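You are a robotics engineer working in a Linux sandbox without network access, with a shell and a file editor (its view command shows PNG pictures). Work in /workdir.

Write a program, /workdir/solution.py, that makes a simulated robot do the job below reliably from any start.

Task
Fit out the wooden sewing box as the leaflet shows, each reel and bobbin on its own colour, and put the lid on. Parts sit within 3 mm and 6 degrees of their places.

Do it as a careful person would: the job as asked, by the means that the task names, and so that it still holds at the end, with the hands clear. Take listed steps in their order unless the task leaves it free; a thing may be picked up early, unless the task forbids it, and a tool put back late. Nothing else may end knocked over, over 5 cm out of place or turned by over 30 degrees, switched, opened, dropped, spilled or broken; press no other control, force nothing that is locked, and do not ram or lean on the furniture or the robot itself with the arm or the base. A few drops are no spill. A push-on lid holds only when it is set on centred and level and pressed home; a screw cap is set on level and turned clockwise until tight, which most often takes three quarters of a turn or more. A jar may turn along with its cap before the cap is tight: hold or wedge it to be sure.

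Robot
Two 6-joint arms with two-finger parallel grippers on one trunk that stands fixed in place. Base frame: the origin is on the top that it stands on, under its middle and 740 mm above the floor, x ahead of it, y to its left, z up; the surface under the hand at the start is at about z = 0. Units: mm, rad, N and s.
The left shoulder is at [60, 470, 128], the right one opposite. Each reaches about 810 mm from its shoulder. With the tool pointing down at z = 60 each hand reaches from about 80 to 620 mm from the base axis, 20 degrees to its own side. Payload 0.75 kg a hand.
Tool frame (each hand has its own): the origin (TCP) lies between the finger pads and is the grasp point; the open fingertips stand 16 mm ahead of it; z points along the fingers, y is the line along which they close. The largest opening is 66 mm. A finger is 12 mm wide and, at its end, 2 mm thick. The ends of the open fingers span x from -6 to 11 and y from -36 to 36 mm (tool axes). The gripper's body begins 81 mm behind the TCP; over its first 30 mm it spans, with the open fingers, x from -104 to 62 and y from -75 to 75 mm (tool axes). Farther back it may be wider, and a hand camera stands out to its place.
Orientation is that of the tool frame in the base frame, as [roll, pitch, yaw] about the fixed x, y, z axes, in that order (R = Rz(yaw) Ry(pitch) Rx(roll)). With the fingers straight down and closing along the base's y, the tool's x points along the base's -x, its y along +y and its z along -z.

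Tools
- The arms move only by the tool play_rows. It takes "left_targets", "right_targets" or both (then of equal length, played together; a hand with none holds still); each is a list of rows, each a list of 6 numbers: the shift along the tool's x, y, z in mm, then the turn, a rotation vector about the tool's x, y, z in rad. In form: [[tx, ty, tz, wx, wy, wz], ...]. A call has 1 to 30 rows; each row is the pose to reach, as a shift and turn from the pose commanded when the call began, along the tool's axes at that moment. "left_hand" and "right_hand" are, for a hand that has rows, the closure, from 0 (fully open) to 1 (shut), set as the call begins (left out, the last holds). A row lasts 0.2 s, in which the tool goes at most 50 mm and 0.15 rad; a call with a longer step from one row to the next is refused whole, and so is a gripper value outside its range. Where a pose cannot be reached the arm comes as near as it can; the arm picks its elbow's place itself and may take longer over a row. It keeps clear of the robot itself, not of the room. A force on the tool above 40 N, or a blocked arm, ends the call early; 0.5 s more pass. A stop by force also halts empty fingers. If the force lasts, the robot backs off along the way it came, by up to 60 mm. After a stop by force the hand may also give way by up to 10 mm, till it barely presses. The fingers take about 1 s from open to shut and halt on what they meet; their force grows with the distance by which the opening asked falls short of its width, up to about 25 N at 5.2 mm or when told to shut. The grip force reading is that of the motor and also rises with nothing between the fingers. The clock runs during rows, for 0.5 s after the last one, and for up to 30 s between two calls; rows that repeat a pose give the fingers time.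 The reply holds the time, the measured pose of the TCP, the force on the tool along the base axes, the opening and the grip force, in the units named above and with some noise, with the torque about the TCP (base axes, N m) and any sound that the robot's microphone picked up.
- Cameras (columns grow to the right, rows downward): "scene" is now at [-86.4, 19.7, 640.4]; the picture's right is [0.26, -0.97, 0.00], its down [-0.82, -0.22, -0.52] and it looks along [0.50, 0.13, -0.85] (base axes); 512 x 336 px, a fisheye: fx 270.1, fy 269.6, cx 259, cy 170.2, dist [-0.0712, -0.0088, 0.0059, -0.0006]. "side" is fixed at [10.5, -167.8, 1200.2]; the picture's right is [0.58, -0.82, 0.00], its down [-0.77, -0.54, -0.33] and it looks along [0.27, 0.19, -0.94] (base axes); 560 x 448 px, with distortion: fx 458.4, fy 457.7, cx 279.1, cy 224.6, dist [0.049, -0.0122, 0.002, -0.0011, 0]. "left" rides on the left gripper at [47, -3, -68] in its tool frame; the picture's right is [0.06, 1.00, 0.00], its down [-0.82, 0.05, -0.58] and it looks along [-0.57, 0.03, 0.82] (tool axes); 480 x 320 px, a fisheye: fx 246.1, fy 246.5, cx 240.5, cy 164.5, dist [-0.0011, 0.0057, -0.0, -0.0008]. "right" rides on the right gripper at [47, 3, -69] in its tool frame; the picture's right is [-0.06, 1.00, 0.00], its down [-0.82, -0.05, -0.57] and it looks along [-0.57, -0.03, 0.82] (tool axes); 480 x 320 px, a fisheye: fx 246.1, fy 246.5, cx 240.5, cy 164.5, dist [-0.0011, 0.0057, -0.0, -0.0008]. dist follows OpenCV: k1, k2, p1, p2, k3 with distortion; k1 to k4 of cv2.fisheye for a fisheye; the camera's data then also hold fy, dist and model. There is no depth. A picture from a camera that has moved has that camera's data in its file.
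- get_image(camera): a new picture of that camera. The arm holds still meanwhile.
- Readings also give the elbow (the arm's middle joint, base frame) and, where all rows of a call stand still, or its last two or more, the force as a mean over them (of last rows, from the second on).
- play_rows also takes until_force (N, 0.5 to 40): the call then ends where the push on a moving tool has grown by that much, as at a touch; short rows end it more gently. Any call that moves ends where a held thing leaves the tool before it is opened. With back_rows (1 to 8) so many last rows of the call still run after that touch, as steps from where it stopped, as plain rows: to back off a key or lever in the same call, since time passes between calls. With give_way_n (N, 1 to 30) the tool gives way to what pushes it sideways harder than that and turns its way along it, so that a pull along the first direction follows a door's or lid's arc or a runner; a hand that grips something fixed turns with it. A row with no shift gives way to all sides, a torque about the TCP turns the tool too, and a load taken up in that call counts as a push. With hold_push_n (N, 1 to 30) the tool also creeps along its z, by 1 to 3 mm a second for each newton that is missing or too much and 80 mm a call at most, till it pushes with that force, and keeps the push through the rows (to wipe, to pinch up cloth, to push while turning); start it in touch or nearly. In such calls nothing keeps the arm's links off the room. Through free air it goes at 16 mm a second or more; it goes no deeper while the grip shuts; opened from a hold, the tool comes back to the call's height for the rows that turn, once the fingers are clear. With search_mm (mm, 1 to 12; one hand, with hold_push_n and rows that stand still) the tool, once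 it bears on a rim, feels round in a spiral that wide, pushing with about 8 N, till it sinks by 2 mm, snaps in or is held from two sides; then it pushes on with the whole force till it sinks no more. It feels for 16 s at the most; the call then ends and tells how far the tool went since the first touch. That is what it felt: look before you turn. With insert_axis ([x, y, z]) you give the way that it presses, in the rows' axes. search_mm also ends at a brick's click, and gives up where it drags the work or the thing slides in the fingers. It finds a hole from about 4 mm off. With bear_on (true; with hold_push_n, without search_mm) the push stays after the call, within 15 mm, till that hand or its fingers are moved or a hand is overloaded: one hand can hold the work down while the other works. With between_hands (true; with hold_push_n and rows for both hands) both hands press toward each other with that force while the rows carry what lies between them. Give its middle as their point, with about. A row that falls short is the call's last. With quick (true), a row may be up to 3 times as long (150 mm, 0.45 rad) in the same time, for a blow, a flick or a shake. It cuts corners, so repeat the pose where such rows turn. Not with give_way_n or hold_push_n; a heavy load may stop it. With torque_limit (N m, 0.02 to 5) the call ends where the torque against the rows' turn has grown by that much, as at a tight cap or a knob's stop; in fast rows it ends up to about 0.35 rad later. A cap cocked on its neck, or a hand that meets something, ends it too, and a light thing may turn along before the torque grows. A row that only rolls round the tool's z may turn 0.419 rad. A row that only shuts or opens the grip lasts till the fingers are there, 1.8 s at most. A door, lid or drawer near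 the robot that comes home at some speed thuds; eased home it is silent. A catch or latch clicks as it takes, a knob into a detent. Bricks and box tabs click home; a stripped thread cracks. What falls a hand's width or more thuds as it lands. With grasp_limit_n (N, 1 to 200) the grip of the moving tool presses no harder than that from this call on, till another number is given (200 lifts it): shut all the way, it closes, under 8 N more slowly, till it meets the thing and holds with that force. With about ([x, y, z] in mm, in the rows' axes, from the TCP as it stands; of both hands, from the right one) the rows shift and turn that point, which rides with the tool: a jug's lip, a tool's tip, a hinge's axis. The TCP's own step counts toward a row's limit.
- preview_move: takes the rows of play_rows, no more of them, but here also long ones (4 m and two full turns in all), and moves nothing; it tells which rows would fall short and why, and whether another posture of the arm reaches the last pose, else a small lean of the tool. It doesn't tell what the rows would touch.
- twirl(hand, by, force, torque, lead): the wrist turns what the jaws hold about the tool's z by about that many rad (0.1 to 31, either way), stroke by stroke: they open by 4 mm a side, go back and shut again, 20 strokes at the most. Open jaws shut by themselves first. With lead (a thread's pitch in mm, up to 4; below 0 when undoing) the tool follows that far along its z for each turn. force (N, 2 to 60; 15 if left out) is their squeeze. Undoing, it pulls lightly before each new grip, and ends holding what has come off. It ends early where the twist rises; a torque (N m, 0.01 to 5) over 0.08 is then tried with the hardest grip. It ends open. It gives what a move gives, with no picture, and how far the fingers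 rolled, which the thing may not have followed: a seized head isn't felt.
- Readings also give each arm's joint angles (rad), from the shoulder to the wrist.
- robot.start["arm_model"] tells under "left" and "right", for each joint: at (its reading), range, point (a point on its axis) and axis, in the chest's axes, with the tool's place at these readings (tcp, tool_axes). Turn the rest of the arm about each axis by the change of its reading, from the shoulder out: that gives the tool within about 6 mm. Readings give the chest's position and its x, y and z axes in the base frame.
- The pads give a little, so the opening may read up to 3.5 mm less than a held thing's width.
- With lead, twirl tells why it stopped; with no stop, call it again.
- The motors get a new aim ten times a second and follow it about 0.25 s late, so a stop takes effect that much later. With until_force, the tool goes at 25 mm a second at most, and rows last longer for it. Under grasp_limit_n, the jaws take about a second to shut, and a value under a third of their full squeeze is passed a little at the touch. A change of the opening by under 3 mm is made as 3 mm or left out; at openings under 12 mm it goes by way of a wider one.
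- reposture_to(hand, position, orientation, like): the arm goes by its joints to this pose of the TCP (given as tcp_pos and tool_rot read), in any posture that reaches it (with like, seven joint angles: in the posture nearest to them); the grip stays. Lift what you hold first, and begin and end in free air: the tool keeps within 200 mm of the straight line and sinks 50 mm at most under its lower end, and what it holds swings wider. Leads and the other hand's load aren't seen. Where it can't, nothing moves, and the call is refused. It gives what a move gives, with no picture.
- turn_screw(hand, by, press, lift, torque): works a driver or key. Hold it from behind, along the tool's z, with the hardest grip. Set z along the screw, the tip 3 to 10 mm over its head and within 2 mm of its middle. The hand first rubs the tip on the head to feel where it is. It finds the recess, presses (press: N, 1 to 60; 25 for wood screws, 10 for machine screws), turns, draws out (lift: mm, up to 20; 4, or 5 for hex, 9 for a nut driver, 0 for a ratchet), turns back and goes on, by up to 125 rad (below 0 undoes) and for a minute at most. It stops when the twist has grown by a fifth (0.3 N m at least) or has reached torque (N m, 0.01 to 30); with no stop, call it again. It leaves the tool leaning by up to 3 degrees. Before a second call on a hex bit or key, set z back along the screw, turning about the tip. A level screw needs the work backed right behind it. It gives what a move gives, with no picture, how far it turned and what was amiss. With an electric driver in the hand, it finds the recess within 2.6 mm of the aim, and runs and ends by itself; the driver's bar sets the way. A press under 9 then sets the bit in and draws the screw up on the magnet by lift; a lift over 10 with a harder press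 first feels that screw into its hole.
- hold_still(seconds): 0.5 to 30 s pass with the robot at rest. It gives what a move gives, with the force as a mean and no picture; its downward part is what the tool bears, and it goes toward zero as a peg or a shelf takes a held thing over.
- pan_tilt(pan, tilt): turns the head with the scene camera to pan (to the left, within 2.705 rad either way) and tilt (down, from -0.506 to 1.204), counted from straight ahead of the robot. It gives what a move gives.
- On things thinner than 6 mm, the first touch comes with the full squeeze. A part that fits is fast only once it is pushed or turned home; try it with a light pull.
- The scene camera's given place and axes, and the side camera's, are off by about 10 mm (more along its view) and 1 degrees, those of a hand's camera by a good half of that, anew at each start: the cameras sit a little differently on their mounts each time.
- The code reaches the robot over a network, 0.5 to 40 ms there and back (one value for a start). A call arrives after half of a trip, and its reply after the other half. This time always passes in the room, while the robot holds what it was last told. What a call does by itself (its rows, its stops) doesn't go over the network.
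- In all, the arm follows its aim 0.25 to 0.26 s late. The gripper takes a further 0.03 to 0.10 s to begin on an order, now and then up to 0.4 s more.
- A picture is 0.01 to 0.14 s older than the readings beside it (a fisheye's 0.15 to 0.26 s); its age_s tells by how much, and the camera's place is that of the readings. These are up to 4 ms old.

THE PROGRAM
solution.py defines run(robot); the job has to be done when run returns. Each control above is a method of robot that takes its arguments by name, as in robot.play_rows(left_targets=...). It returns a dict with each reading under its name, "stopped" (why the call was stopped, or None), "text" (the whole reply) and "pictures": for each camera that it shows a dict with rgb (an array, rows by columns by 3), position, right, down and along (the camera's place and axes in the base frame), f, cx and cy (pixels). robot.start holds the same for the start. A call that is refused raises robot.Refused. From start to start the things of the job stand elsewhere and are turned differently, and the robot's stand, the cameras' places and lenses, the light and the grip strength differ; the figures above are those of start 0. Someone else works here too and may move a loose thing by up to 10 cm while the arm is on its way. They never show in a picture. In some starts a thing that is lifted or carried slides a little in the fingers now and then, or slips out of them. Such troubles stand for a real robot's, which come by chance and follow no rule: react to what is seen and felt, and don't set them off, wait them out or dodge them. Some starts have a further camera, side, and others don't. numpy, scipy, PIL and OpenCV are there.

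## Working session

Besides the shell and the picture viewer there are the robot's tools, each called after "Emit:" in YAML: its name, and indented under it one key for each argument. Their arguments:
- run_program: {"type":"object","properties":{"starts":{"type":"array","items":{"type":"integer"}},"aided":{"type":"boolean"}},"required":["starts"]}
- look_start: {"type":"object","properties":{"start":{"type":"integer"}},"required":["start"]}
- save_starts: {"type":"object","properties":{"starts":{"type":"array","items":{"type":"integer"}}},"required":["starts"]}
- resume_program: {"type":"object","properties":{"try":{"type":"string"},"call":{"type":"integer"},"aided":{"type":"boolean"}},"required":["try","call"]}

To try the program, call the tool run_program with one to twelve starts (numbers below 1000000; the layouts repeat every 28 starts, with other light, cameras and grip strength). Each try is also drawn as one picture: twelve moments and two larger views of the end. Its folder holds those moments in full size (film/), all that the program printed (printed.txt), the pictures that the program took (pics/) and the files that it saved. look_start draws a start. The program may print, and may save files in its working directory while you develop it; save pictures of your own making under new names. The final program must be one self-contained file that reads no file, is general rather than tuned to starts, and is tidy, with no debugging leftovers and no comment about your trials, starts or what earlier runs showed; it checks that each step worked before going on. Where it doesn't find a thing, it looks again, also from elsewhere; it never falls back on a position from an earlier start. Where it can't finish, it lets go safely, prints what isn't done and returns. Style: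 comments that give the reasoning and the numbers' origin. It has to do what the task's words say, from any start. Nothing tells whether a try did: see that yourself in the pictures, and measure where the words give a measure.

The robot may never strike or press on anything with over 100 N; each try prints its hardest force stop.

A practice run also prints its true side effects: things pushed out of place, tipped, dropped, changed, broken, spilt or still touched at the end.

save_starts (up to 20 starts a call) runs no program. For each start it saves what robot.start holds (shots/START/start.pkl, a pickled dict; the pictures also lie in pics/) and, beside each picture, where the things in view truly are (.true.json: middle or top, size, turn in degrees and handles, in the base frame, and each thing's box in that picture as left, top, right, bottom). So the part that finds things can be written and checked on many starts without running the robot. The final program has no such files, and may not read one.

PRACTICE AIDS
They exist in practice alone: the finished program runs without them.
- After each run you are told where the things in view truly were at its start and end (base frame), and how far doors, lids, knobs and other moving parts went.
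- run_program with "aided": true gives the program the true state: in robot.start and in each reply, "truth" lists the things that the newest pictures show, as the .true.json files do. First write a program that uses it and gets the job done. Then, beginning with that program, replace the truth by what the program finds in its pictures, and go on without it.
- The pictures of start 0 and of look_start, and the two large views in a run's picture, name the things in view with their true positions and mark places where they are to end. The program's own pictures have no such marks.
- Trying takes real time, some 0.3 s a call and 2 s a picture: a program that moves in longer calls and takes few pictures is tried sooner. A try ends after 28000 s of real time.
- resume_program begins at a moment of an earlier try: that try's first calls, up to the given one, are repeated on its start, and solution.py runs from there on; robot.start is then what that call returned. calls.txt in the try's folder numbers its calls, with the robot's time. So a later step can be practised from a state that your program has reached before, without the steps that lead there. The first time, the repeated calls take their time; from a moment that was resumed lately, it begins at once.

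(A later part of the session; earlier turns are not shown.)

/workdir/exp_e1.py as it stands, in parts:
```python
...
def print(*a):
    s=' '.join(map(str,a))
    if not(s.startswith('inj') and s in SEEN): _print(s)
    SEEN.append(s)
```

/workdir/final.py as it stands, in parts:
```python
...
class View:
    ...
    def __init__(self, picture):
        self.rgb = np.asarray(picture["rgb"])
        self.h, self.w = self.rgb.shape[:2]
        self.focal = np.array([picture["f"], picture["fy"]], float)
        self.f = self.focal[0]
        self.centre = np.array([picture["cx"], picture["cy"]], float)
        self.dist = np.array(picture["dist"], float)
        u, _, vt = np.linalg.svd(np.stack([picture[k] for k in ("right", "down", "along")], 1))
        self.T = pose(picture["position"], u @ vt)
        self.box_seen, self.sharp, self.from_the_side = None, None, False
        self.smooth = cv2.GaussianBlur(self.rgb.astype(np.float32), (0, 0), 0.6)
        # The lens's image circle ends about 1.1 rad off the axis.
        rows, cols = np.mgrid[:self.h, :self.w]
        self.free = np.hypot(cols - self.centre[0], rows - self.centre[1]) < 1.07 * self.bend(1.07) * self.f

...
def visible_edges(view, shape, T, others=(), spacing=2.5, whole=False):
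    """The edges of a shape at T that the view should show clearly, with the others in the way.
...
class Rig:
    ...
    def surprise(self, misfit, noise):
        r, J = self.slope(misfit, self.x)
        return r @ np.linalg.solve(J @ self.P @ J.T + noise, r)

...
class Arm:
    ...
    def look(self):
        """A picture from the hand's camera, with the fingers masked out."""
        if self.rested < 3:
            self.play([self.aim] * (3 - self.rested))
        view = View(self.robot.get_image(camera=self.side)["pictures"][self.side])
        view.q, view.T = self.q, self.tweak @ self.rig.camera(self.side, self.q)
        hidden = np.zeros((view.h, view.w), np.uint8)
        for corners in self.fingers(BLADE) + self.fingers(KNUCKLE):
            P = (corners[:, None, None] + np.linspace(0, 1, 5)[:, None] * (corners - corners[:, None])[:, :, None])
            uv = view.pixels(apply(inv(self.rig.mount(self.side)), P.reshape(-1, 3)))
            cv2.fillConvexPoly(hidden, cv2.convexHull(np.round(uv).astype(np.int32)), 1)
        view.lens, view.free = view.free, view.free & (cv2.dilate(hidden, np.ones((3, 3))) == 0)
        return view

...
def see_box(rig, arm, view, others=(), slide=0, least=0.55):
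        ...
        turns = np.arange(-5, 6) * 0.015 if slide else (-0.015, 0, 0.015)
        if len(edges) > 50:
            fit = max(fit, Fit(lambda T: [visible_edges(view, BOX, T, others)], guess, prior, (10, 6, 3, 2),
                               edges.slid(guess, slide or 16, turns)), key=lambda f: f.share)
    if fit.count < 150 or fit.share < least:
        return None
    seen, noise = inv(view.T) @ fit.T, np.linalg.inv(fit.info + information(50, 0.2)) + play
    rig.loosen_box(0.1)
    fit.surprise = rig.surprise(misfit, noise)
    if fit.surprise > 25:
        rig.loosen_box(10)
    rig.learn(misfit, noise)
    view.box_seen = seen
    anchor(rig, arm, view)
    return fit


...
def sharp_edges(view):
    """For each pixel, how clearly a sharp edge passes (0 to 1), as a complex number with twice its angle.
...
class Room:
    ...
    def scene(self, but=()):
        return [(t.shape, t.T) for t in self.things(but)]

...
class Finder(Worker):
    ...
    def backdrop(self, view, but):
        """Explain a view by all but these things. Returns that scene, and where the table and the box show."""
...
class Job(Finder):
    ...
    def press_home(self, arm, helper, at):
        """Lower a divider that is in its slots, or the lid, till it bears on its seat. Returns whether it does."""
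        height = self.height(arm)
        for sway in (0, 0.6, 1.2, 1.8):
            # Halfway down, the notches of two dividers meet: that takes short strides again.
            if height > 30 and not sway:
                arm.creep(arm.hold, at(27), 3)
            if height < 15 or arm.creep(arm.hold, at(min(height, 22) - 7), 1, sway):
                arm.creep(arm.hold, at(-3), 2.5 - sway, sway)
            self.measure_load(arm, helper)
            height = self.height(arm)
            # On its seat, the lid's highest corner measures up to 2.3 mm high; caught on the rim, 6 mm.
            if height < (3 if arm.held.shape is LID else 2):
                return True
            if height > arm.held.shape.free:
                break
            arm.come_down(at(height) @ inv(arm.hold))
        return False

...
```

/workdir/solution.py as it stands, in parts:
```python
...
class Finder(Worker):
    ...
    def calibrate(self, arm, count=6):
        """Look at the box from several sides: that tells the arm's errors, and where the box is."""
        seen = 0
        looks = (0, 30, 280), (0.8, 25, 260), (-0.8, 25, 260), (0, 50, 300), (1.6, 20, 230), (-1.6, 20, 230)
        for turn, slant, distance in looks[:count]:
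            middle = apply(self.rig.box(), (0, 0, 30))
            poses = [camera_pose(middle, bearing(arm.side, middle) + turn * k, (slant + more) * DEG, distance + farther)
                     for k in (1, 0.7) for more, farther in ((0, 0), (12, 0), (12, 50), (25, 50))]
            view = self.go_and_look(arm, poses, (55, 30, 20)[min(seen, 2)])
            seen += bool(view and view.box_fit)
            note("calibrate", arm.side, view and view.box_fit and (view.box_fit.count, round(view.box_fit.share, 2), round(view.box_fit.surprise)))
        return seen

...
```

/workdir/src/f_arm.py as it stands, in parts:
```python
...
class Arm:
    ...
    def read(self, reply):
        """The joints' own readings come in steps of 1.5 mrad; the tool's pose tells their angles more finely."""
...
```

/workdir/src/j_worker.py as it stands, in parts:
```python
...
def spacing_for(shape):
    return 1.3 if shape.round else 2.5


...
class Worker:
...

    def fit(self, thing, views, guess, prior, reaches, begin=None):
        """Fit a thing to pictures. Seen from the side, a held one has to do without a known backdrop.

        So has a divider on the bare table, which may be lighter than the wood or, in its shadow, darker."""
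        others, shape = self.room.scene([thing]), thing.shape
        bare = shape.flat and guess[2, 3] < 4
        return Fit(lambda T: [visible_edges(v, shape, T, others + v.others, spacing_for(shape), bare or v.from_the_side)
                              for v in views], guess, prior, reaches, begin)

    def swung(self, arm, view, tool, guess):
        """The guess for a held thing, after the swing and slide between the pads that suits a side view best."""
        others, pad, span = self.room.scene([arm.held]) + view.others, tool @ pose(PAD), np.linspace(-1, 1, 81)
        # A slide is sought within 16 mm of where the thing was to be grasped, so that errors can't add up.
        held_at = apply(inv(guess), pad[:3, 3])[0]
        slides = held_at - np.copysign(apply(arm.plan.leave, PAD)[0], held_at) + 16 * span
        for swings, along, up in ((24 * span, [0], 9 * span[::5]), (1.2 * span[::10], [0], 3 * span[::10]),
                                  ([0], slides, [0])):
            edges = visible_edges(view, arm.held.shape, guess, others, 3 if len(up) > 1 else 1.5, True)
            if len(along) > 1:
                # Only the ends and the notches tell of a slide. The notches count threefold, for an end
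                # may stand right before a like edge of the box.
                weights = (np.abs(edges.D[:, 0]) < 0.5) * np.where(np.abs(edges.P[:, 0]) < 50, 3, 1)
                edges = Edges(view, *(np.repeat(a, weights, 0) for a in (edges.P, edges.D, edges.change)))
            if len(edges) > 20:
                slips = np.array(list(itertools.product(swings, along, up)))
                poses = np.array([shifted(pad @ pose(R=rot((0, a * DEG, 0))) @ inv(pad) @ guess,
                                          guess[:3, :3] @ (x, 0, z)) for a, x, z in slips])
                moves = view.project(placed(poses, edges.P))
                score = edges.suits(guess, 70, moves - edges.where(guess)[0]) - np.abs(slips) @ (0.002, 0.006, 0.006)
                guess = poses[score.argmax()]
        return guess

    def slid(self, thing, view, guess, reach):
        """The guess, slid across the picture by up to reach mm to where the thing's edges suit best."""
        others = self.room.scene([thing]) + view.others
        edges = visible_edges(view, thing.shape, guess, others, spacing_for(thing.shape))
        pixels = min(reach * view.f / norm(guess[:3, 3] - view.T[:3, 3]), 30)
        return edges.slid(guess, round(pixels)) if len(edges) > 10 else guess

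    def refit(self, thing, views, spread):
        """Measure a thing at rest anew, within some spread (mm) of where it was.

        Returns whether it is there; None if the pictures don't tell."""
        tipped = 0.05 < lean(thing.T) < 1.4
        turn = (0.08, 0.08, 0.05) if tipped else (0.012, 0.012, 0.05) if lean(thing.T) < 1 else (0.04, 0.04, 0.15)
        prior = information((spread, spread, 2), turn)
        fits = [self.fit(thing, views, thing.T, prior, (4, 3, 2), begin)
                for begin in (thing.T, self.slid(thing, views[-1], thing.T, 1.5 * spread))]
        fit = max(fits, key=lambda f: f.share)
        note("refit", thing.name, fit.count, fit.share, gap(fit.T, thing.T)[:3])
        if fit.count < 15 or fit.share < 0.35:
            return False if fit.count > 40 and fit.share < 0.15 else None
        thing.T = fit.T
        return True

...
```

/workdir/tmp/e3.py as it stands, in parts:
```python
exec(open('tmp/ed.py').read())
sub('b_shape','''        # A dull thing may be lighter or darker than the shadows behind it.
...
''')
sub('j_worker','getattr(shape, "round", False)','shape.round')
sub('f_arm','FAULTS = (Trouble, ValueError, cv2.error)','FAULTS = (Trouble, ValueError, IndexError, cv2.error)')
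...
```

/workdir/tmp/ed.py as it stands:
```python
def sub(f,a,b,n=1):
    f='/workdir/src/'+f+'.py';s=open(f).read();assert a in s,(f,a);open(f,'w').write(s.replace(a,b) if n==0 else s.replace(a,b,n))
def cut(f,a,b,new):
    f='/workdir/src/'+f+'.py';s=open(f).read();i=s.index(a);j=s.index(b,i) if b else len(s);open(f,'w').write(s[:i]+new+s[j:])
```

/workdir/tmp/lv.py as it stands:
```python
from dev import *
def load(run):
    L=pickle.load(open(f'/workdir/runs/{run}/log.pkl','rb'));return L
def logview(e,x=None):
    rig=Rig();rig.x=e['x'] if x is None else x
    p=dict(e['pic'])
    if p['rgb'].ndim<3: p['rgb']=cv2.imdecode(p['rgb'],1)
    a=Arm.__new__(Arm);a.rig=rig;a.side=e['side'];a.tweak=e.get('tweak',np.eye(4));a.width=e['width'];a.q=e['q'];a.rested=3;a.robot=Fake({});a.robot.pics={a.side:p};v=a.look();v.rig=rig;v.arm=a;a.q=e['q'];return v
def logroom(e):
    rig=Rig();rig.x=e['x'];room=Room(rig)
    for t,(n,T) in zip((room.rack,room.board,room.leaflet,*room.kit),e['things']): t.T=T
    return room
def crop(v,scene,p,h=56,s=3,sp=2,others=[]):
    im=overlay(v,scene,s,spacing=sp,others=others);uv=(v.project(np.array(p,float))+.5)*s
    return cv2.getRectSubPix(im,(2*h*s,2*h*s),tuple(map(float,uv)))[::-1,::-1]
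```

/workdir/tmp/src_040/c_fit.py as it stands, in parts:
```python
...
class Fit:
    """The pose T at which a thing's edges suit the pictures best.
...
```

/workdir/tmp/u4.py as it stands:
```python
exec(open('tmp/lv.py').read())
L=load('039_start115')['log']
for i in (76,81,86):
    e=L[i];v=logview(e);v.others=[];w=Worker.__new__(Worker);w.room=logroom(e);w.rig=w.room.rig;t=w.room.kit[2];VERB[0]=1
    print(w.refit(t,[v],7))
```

```bash
cd /workdir; cat > tmp/e4.py <<'E'
exec(open('tmp/ed.py').read())
cut('j_worker','    def fit(self, thing, views','    def swung(','''    def fit(self, thing, views, guess, prior, reaches, begin=None, whole=False):
        """Fit a thing to pictures. Seen from the side, a held one has to do without a known backdrop."""
        others, shape = self.room.scene([thing]), thing.shape
        return Fit(lambda T: [visible_edges(v, shape, T, others + v.others, spacing_for(shape), whole or v.from_the_side)
                              for v in views], guess, prior, reaches, begin)

''')
sub('j_worker','''        fits = [self.fit(thing, views, thing.T, prior, (4, 3, 2), begin)
                for begin in (thing.T, self.slid(thing, views[-1], thing.T, 1.5 * spread))]
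''','''        # Away from the rack's 8 mm floor, a divider may be darker than the table behind it or, over a shadow, lighter.
        whole = thing.shape.flat and abs(thing.T[2, 3] - 8) > 4
        fits = [self.fit(thing, views, thing.T, prior, (4, 3, 2), begin, whole)
                for begin in (thing.T, self.slid(thing, views[-1], thing.T, 1.5 * spread))]
''')
sub('j_worker','''        return Fit(lambda T: [visible_edges(v, shape, T, others + v.others, spacing_for(shape), whole or v.from_the_side)
''','''        return Fit(lambda T: [visible_edges(v, shape, T, others + v.others, spacing, whole or v.from_the_side)
''')
sub('j_worker','''        others, shape = self.room.scene([thing]), thing.shape
        return Fit(''','''        others, shape, spacing = self.room.scene([thing]), thing.shape, spacing_for(thing.shape)
        return Fit(''')
E
./py tmp/e4.py; ./py tmp/u4.py; grep -n "== lid" -A90 runs/042_start160/notes.txt | cut -c1-150 | grep -v "box\|over" | head -64
```

```text
refit short divider 87 1.00 [2.1  1.57 0.07]
True
refit short divider 87 1.00 [0.55 0.44 0.38]
True
refit short divider 87 1.00 [ 0.1  0.2 -0. ]
True
434:168 == lid right seat 0.86 [ 311.8 -446.8    0. ] 0.00
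435-169 large lid 40 0.65 0.64 273 0.90 [-0.  -0.4]
436-169 refit lid 439 0.90 [ 0.  -0.   0.2]
437-170 refit lid 395 0.80 [-0.2  0.4  0.1]
438-170 grasp [-0.6  0.2 -0.5] 27.00
439-171 load 342 0.87 0.87 [-0.1 -0.  -0.2 -0.2 -0.4 -0.1] w 27.00
440-171 spin 0.13 [0.1]
441-172 load 288 0.73 0.73 [-0.   0.1 -0.  -0.   0.  -0.1] w 27.00
442-173 helper 0.70
443-175 load 837 0.83 0.83 [ 0.   0.5 -0.2  0.1  0.2 -0.1] w 27.00
444-175 arrive [(433, (0.58)), (370, (0.71))]
445-177 load 809 0.84 0.84 [-0.  -0.2  0.  -0.  -0.  -0. ] w 27.00
446-177 off [ 0.1 -0.4 16.3] [-0.  0.  0.] [ 4.7  8.  -0.3]
448-179 load 792 0.86 0.86 [-0.  -0.3 -0.  -0.  -0.1 -0.1] w 27.00
449-179 off [ 0.3 -0.5  5.6] [-0.3 -0.7 -0.2] [0.6 3.5 0.6]
450-181 load 829 0.83 0.83 [ 0.   0.4 -0.1  0.1  0.  -0.1] w 27.00
451-181 off [-0.6 -0.1 14.8] [-0.  -0.2  0.2] [ 6.2 10.  -0.7]
453-183 load 797 0.80 0.80 [-0.1 -0.4  0.2  0.  -0.2 -0. ] w 27.00
454-183 off [-0.5  0.2  5.7] [-0.1 -0.5 -0.2] [-3.5 -5.2 -2.8]
455-185 load 809 0.85 0.85 [ 0.1  0.2  0.  -0.1 -0.1 -0.1] w 27.00
456-185 off [-1.5  0.6 15.8] [0.2 0.3 0.1] [0.3 0.9 1.8]
458-187 load 764 0.80 0.80 [ 0.6 -0.2 -0.5  0.3  1.8 -0.7] w 27.00
459-187 off [-0.1 -1.5  3.9] [-1.9  0.1  0.4] [ 3.5  3.8 11.4]
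460-189 load 818 0.83 0.83 [ 0.   0.3  0.   0.   0.1 -0.1] w 27.00
461-189 off [-1.2 -0.1 15.1] [-0.3  0.2  0. ] [ 4.3 10.1 -0.4]
463-191 load 796 0.83 0.83 [ 0.  -0.4  0.  -0.  -0.1  0. ] w 27.00
464-191 off [-0.5 -0.1  6.1] [-0.3 -0.6  0. ] [-2.3 -6.1 -1.6]
465-193 load 814 0.85 0.85 [-0.   0.2 -0.  -0.   0.1 -0.1] w 27.00
466-193 off [-0.4  0.2 17.4] [-0.2  0.   0. ] [ 3.8  8.8 -0.6]
468-195 load 790 0.80 0.80 [ 0.2  0.1 -0.2 -0.1  0.1 -0.1] w 27.00
469-195 off [ 0.7 -0.8  7. ] [-0.3 -0.4 -0.2] [ 0.6 -0.5 -0.4]
470-197 load 816 0.84 0.84 [ 0.1 -0.1  0.  -0.  -0.1 -0. ] w 27.00
471-197 off [-0.4  0.4 14.1] [-0.   0.   0.3] [ 6.5 10.2 -1.5]
473-199 load 728 0.80 0.80 [-0.8  0.1  0.3 -1.2 -1.2  0.2] w 27.00
474-199 off [-0.8  1.3  4.7] [ 1.5 -0.  -0. ] [-4.4 -3.9 -3.8]
475-201 load 840 0.79 0.79 [ 0.2  0.4 -0.3  0.2 -0.4 -0.3] w 27.00
476-201 off [-1.8 -1.  14.6] [-0.2 -0.3  0.1] [ 4.9 10.3 -1.3]
478-203 load 726 0.82 0.82 [-1.1 -0.1  0.4 -1.  -1.6  0.3] w 27.00
479-203 off [-0.1  0.7  3.8] [2. 0. 0.] [-3.6 -9.1 -0.8]
480-205 load 828 0.82 0.82 [ 0.2  0.1 -0.3 -0.1  0.  -0.2] w 27.00
481-205 off [-1.3 -0.5 13.8] [-0.   0.3 -0. ] [ 5.1  9.  -1.9]
483-207 load 755 0.82 0.82 [-0.2 -0.4  0.2  0.2 -0.1  0. ] w 27.00
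484-207 off [-0.8  0.1  5.2] [ 0.2 -0.9 -0.2] [-4.  -3.9 -3.2]
485-209 load 843 0.82 0.82 [ 0.2  0.4 -0.2 -0.   0.2 -0.2] w 27.00
486-209 off [-1.3 -2.4 15.8] [-0.4  0.2  0.4] [1.6 1.4 1.5]
488-211 load 793 0.78 0.78 [ 1.   0.3 -0.5  0.   1.  -0.2] w 27.00
489-211 off [ 0.1 -1.7  7.2] [-1.1 -0.3  0.3] [ 1.   1.8 13.4]
490-213 load 810 0.87 0.87 [-0.6 -0.5  0.5  0.2 -0.3  0.2] w 27.00
491-213 off [-0.  -0.9 16.4] [ 0.  -0.5 -0.1] [ 3.6  9.1 -0.2]
493-215 load 788 0.80 0.80 [-0.  -0.1  0.   0.1 -0.  -0. ] w 27.00
494-215 off [-0.2 -0.3  6.4] [-0.2 -0.5 -0.4] [ 0.6 -3.1  0.1]
495-215 TROUBLE Trouble('the lid would not go in')
496-216 load 253 0.75 0.75 [-0.  -0.1  0.1 -0.  -0.1  0. ] w 27.00
497-216 spin 0.14 [0.1]
498-217 load 318 0.70 0.70 [-0.  -0.2  0.2 -0.1 -0.1 -0. ] w 27.00
499-218 helper 0.68
500-220 load 867 0.83 0.83 [ 0.1  0.2  0.3  0.1 -0.1  0.1] w 27.00
501-220 arrive [(503, (0.62)), (468, (0.7))]
502-222 load 826 0.80 0.80 [-0.2 -0.2 -0.1  0.   0.  -0.1] w 27.00
503-222 off [-0.3 -1.1 14.2] [ 0.   0.  -0.2] [-0.1 -2.1 -1.1]
505-224 load 608 0.70 0.70 [ 0.1 -0.  -0.1 -0.2  0.1  0. ] w 27.00
506-224 off [ 0.4 -0.5  0.7] [ 0.2 -0.   0.1] [2.8 2.4 7.3]
507-224 off [ 0.4 -0.5  0.7] [ 0.2 -0.   0.1] [2.8 2.4 7.3]
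508-226 load 616 0.72 0.72 [ 0.1  0.  -0.  -0.2 -0.1 -0. ] w 27.00
```

```bash
cd /workdir; cat > tmp/e5.py <<'E'
exec(open('tmp/ed.py').read())
sub('l_job',"# On its seat, the lid's highest corner measures up to 2.3 mm high; caught on the rim, 6 mm.","# Caught on the rim, a corner of the lid is 5.6 mm high: half of that tells the two cases apart.")
sub('g_box','''    fit.surprise = rig.surprise(misfit, noise)
    if fit.surprise > 25:
''','''    # By chance, six degrees of freedom give over 25 once in 3000 pictures: more likely the box has been moved.
    if rig.surprise(misfit, noise) > 25:
''')
sub('k_find',', round(view.box_fit.surprise)))','))')
sub('a_geom','''        self.box_seen, self.sharp, self.from_the_side = None, None, False
''','''        # Filled in by whoever takes the picture: the arm's joints, the other arm's figure, the box as seen.
        self.q, self.others, self.box_fit, self.box_seen, self.from_the_side = None, [], None, None, False
        # Worked out when needed, by explain and sharp_edges.
        self.drawn = self.rest = self.behind = self.sharp = None
''')
sub('a_geom','''        self.free = np.hypot(cols''','''        self.lens = self.free = np.hypot(cols''')
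sub('f_arm','''        view.lens, view.free = view.free, view.free & (cv2''','''        view.free = view.lens & (cv2''')
sub('a_geom',"# The lens's image circle ends about 1.1 rad off the axis.","# The lens's image circle ends about 1.1 rad off the axis; free is what the robot doesn't hide of it.")
E
./py tmp/e5.py; ./mkfinal 2>&1 | tail -2; python tmp/lint.py; grep -n -i "trial\|start [0-9]\|\bruns\?\b\|debug\|TODO\|observed\|earlier\|tested\|open(\|truth\|note(" final.py | head -20; cp final.py solution.py; cp -r src tmp/src_043; md5sum solution.py
```

```text
2803 final.py
0
unused def run

1212:    # A thing's outline runs all ways; what runs one way only is a long edge or the wood's grain.
2794:def run(robot):
bd00ec55f0d3e1ecdf134d04f2609b68  solution.py
```

Emit:
run_program:
  starts: [165]

```text
start 165: the program ran to its end; ended at 1124 s after 1098 calls; force stops 0; side effects: none; picture: runs/043_start165/film.png
truly, at the start (base frame, mm): wooden sewing box middle [269.0, 24.0, 34.0], turned 172.0 degrees; long divider middle [300.0, -200.0, 30.0], turned -8.0 degrees; short divider middle [305.0, -168.0, 30.0], turned -8.0 degrees; short divider middle [309.0, -136.0, 30.0], turned -8.0 degrees; red cotton reel middle [199.0, 214.0, 22.0], turned 0.0 degrees; red plastic bobbin middle [354.0, 265.0, 21.0], turned -90.0 degrees; blue cotton reel middle [90.0, 257.0, 22.0], turned -27.0 degrees; blue plastic bobbin middle [354.0, 445.0, 21.0], turned -90.0 degrees; green cotton reel middle [603.0, 388.0, 22.0], turned 155.0 degrees; green plastic bobbin middle [354.0, 385.0, 21.0], turned -90.0 degrees; yellow cotton reel middle [457.0, 7.0, 22.0], turned -89.0 degrees; yellow plastic bobbin middle [354.0, 325.0, 21.0], turned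 -90.0 degrees; pincushion middle [364.0, 192.0, 18.0], turned -121.0 degrees; round tape measure middle [400.0, 542.0, 11.0], turned 40.0 degrees; silver thimble middle [214.0, 536.0, 11.0], turned -114.0 degrees; needle case middle [271.0, 174.0, 25.0], turned 120.0 degrees
truly, at the end (base frame, mm): wooden sewing box middle [269.0, 23.0, 34.0], turned 172.0 degrees; long divider middle [269.0, 23.0, 32.0], turned 172.0 degrees; short divider middle [225.0, 29.0, 32.0], turned 82.0 degrees; short divider middle [312.0, 17.0, 32.0], turned 82.0 degrees; red cotton reel middle [370.0, -35.0, 32.0], turned 47.0 degrees; red plastic bobbin middle [279.0, -42.0, 44.0], turned 37.0 degrees; blue cotton reel middle [156.0, -5.0, 32.0], turned -34.0 degrees; blue plastic bobbin middle [247.0, 1.0, 44.0], turned -84.0 degrees; green cotton reel middle [196.0, -11.0, 32.0], turned -17.0 degrees; green plastic bobbin middle [284.0, -4.0, 44.0], turned -65.0 degrees; yellow cotton reel middle [330.0, -30.0, 32.0], turned -109.0 degrees; yellow plastic bobbin middle [242.0, -36.0, 44.0], turned 36.0 degrees; pincushion middle [363.0, 56.0, 28.0], turned 154.0 degrees; round tape measure middle [187.0, 78.0, 21.0], turned 151.0 degrees; silver thimble middle [295.0, 64.0, 41.0], turned -122.0 degrees; needle case middle [255.0, 69.0, 35.0], turned -174.0 degrees
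the yellow reel has been moved
The box is fitted out and its lid is on.
```

View /workdir/runs/043_start165/film.png

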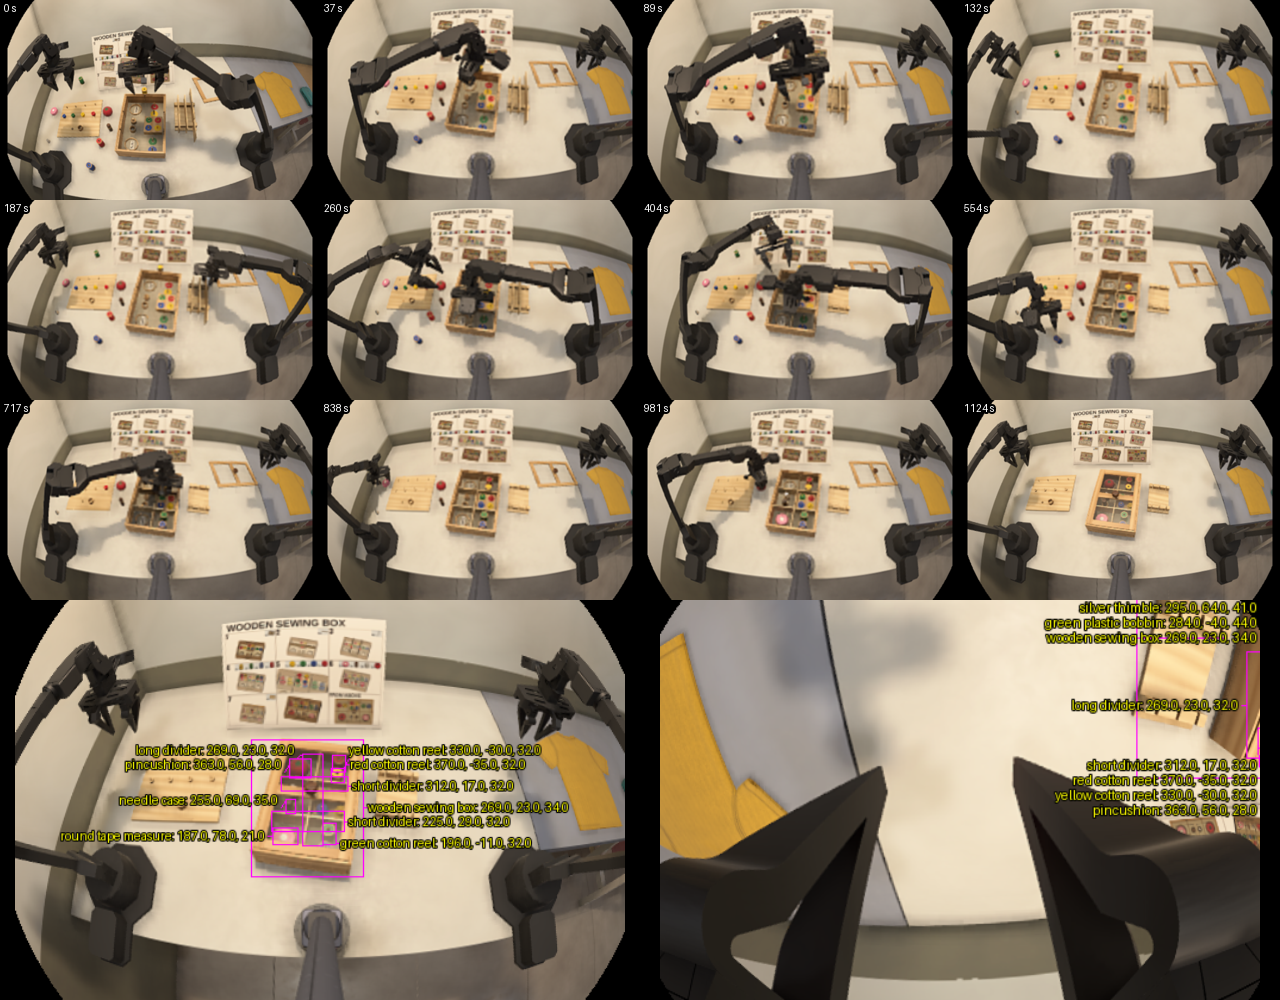

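```bash
cd /workdir; ls runs/043_start165 runs/043_start165/film; ls runs/043_start165/pics | tail -4; ls runs/043_start165/pics | wc -l
```

```text
runs/043_start165:
calls.txt
film
film.png
pics
printed.txt
solution.py

runs/043_start165/film:
00_0s.png
01_37s.png
02_89s.png
03_132s.png
04_187s.png
05_260s.png
06_404s.png
07_554s.png
08_717s.png
09_838s.png
10_981s.png
11_1124s.png
973_left.json
973_left.png
976_left.json
976_left.png
410
```

```bash
cd /workdir && md5sum solution.py final.py && wc -l solution.py && python -c "import ast;ast.parse(open('solution.py').read());print('ok')" && ls runs | tail -5
```

```text
bd00ec55f0d3e1ecdf134d04f2609b68  solution.py
bd00ec55f0d3e1ecdf134d04f2609b68  final.py
2803 solution.py
ok
042_start161
042_start162
042_start163
042_start164
043_start165
```

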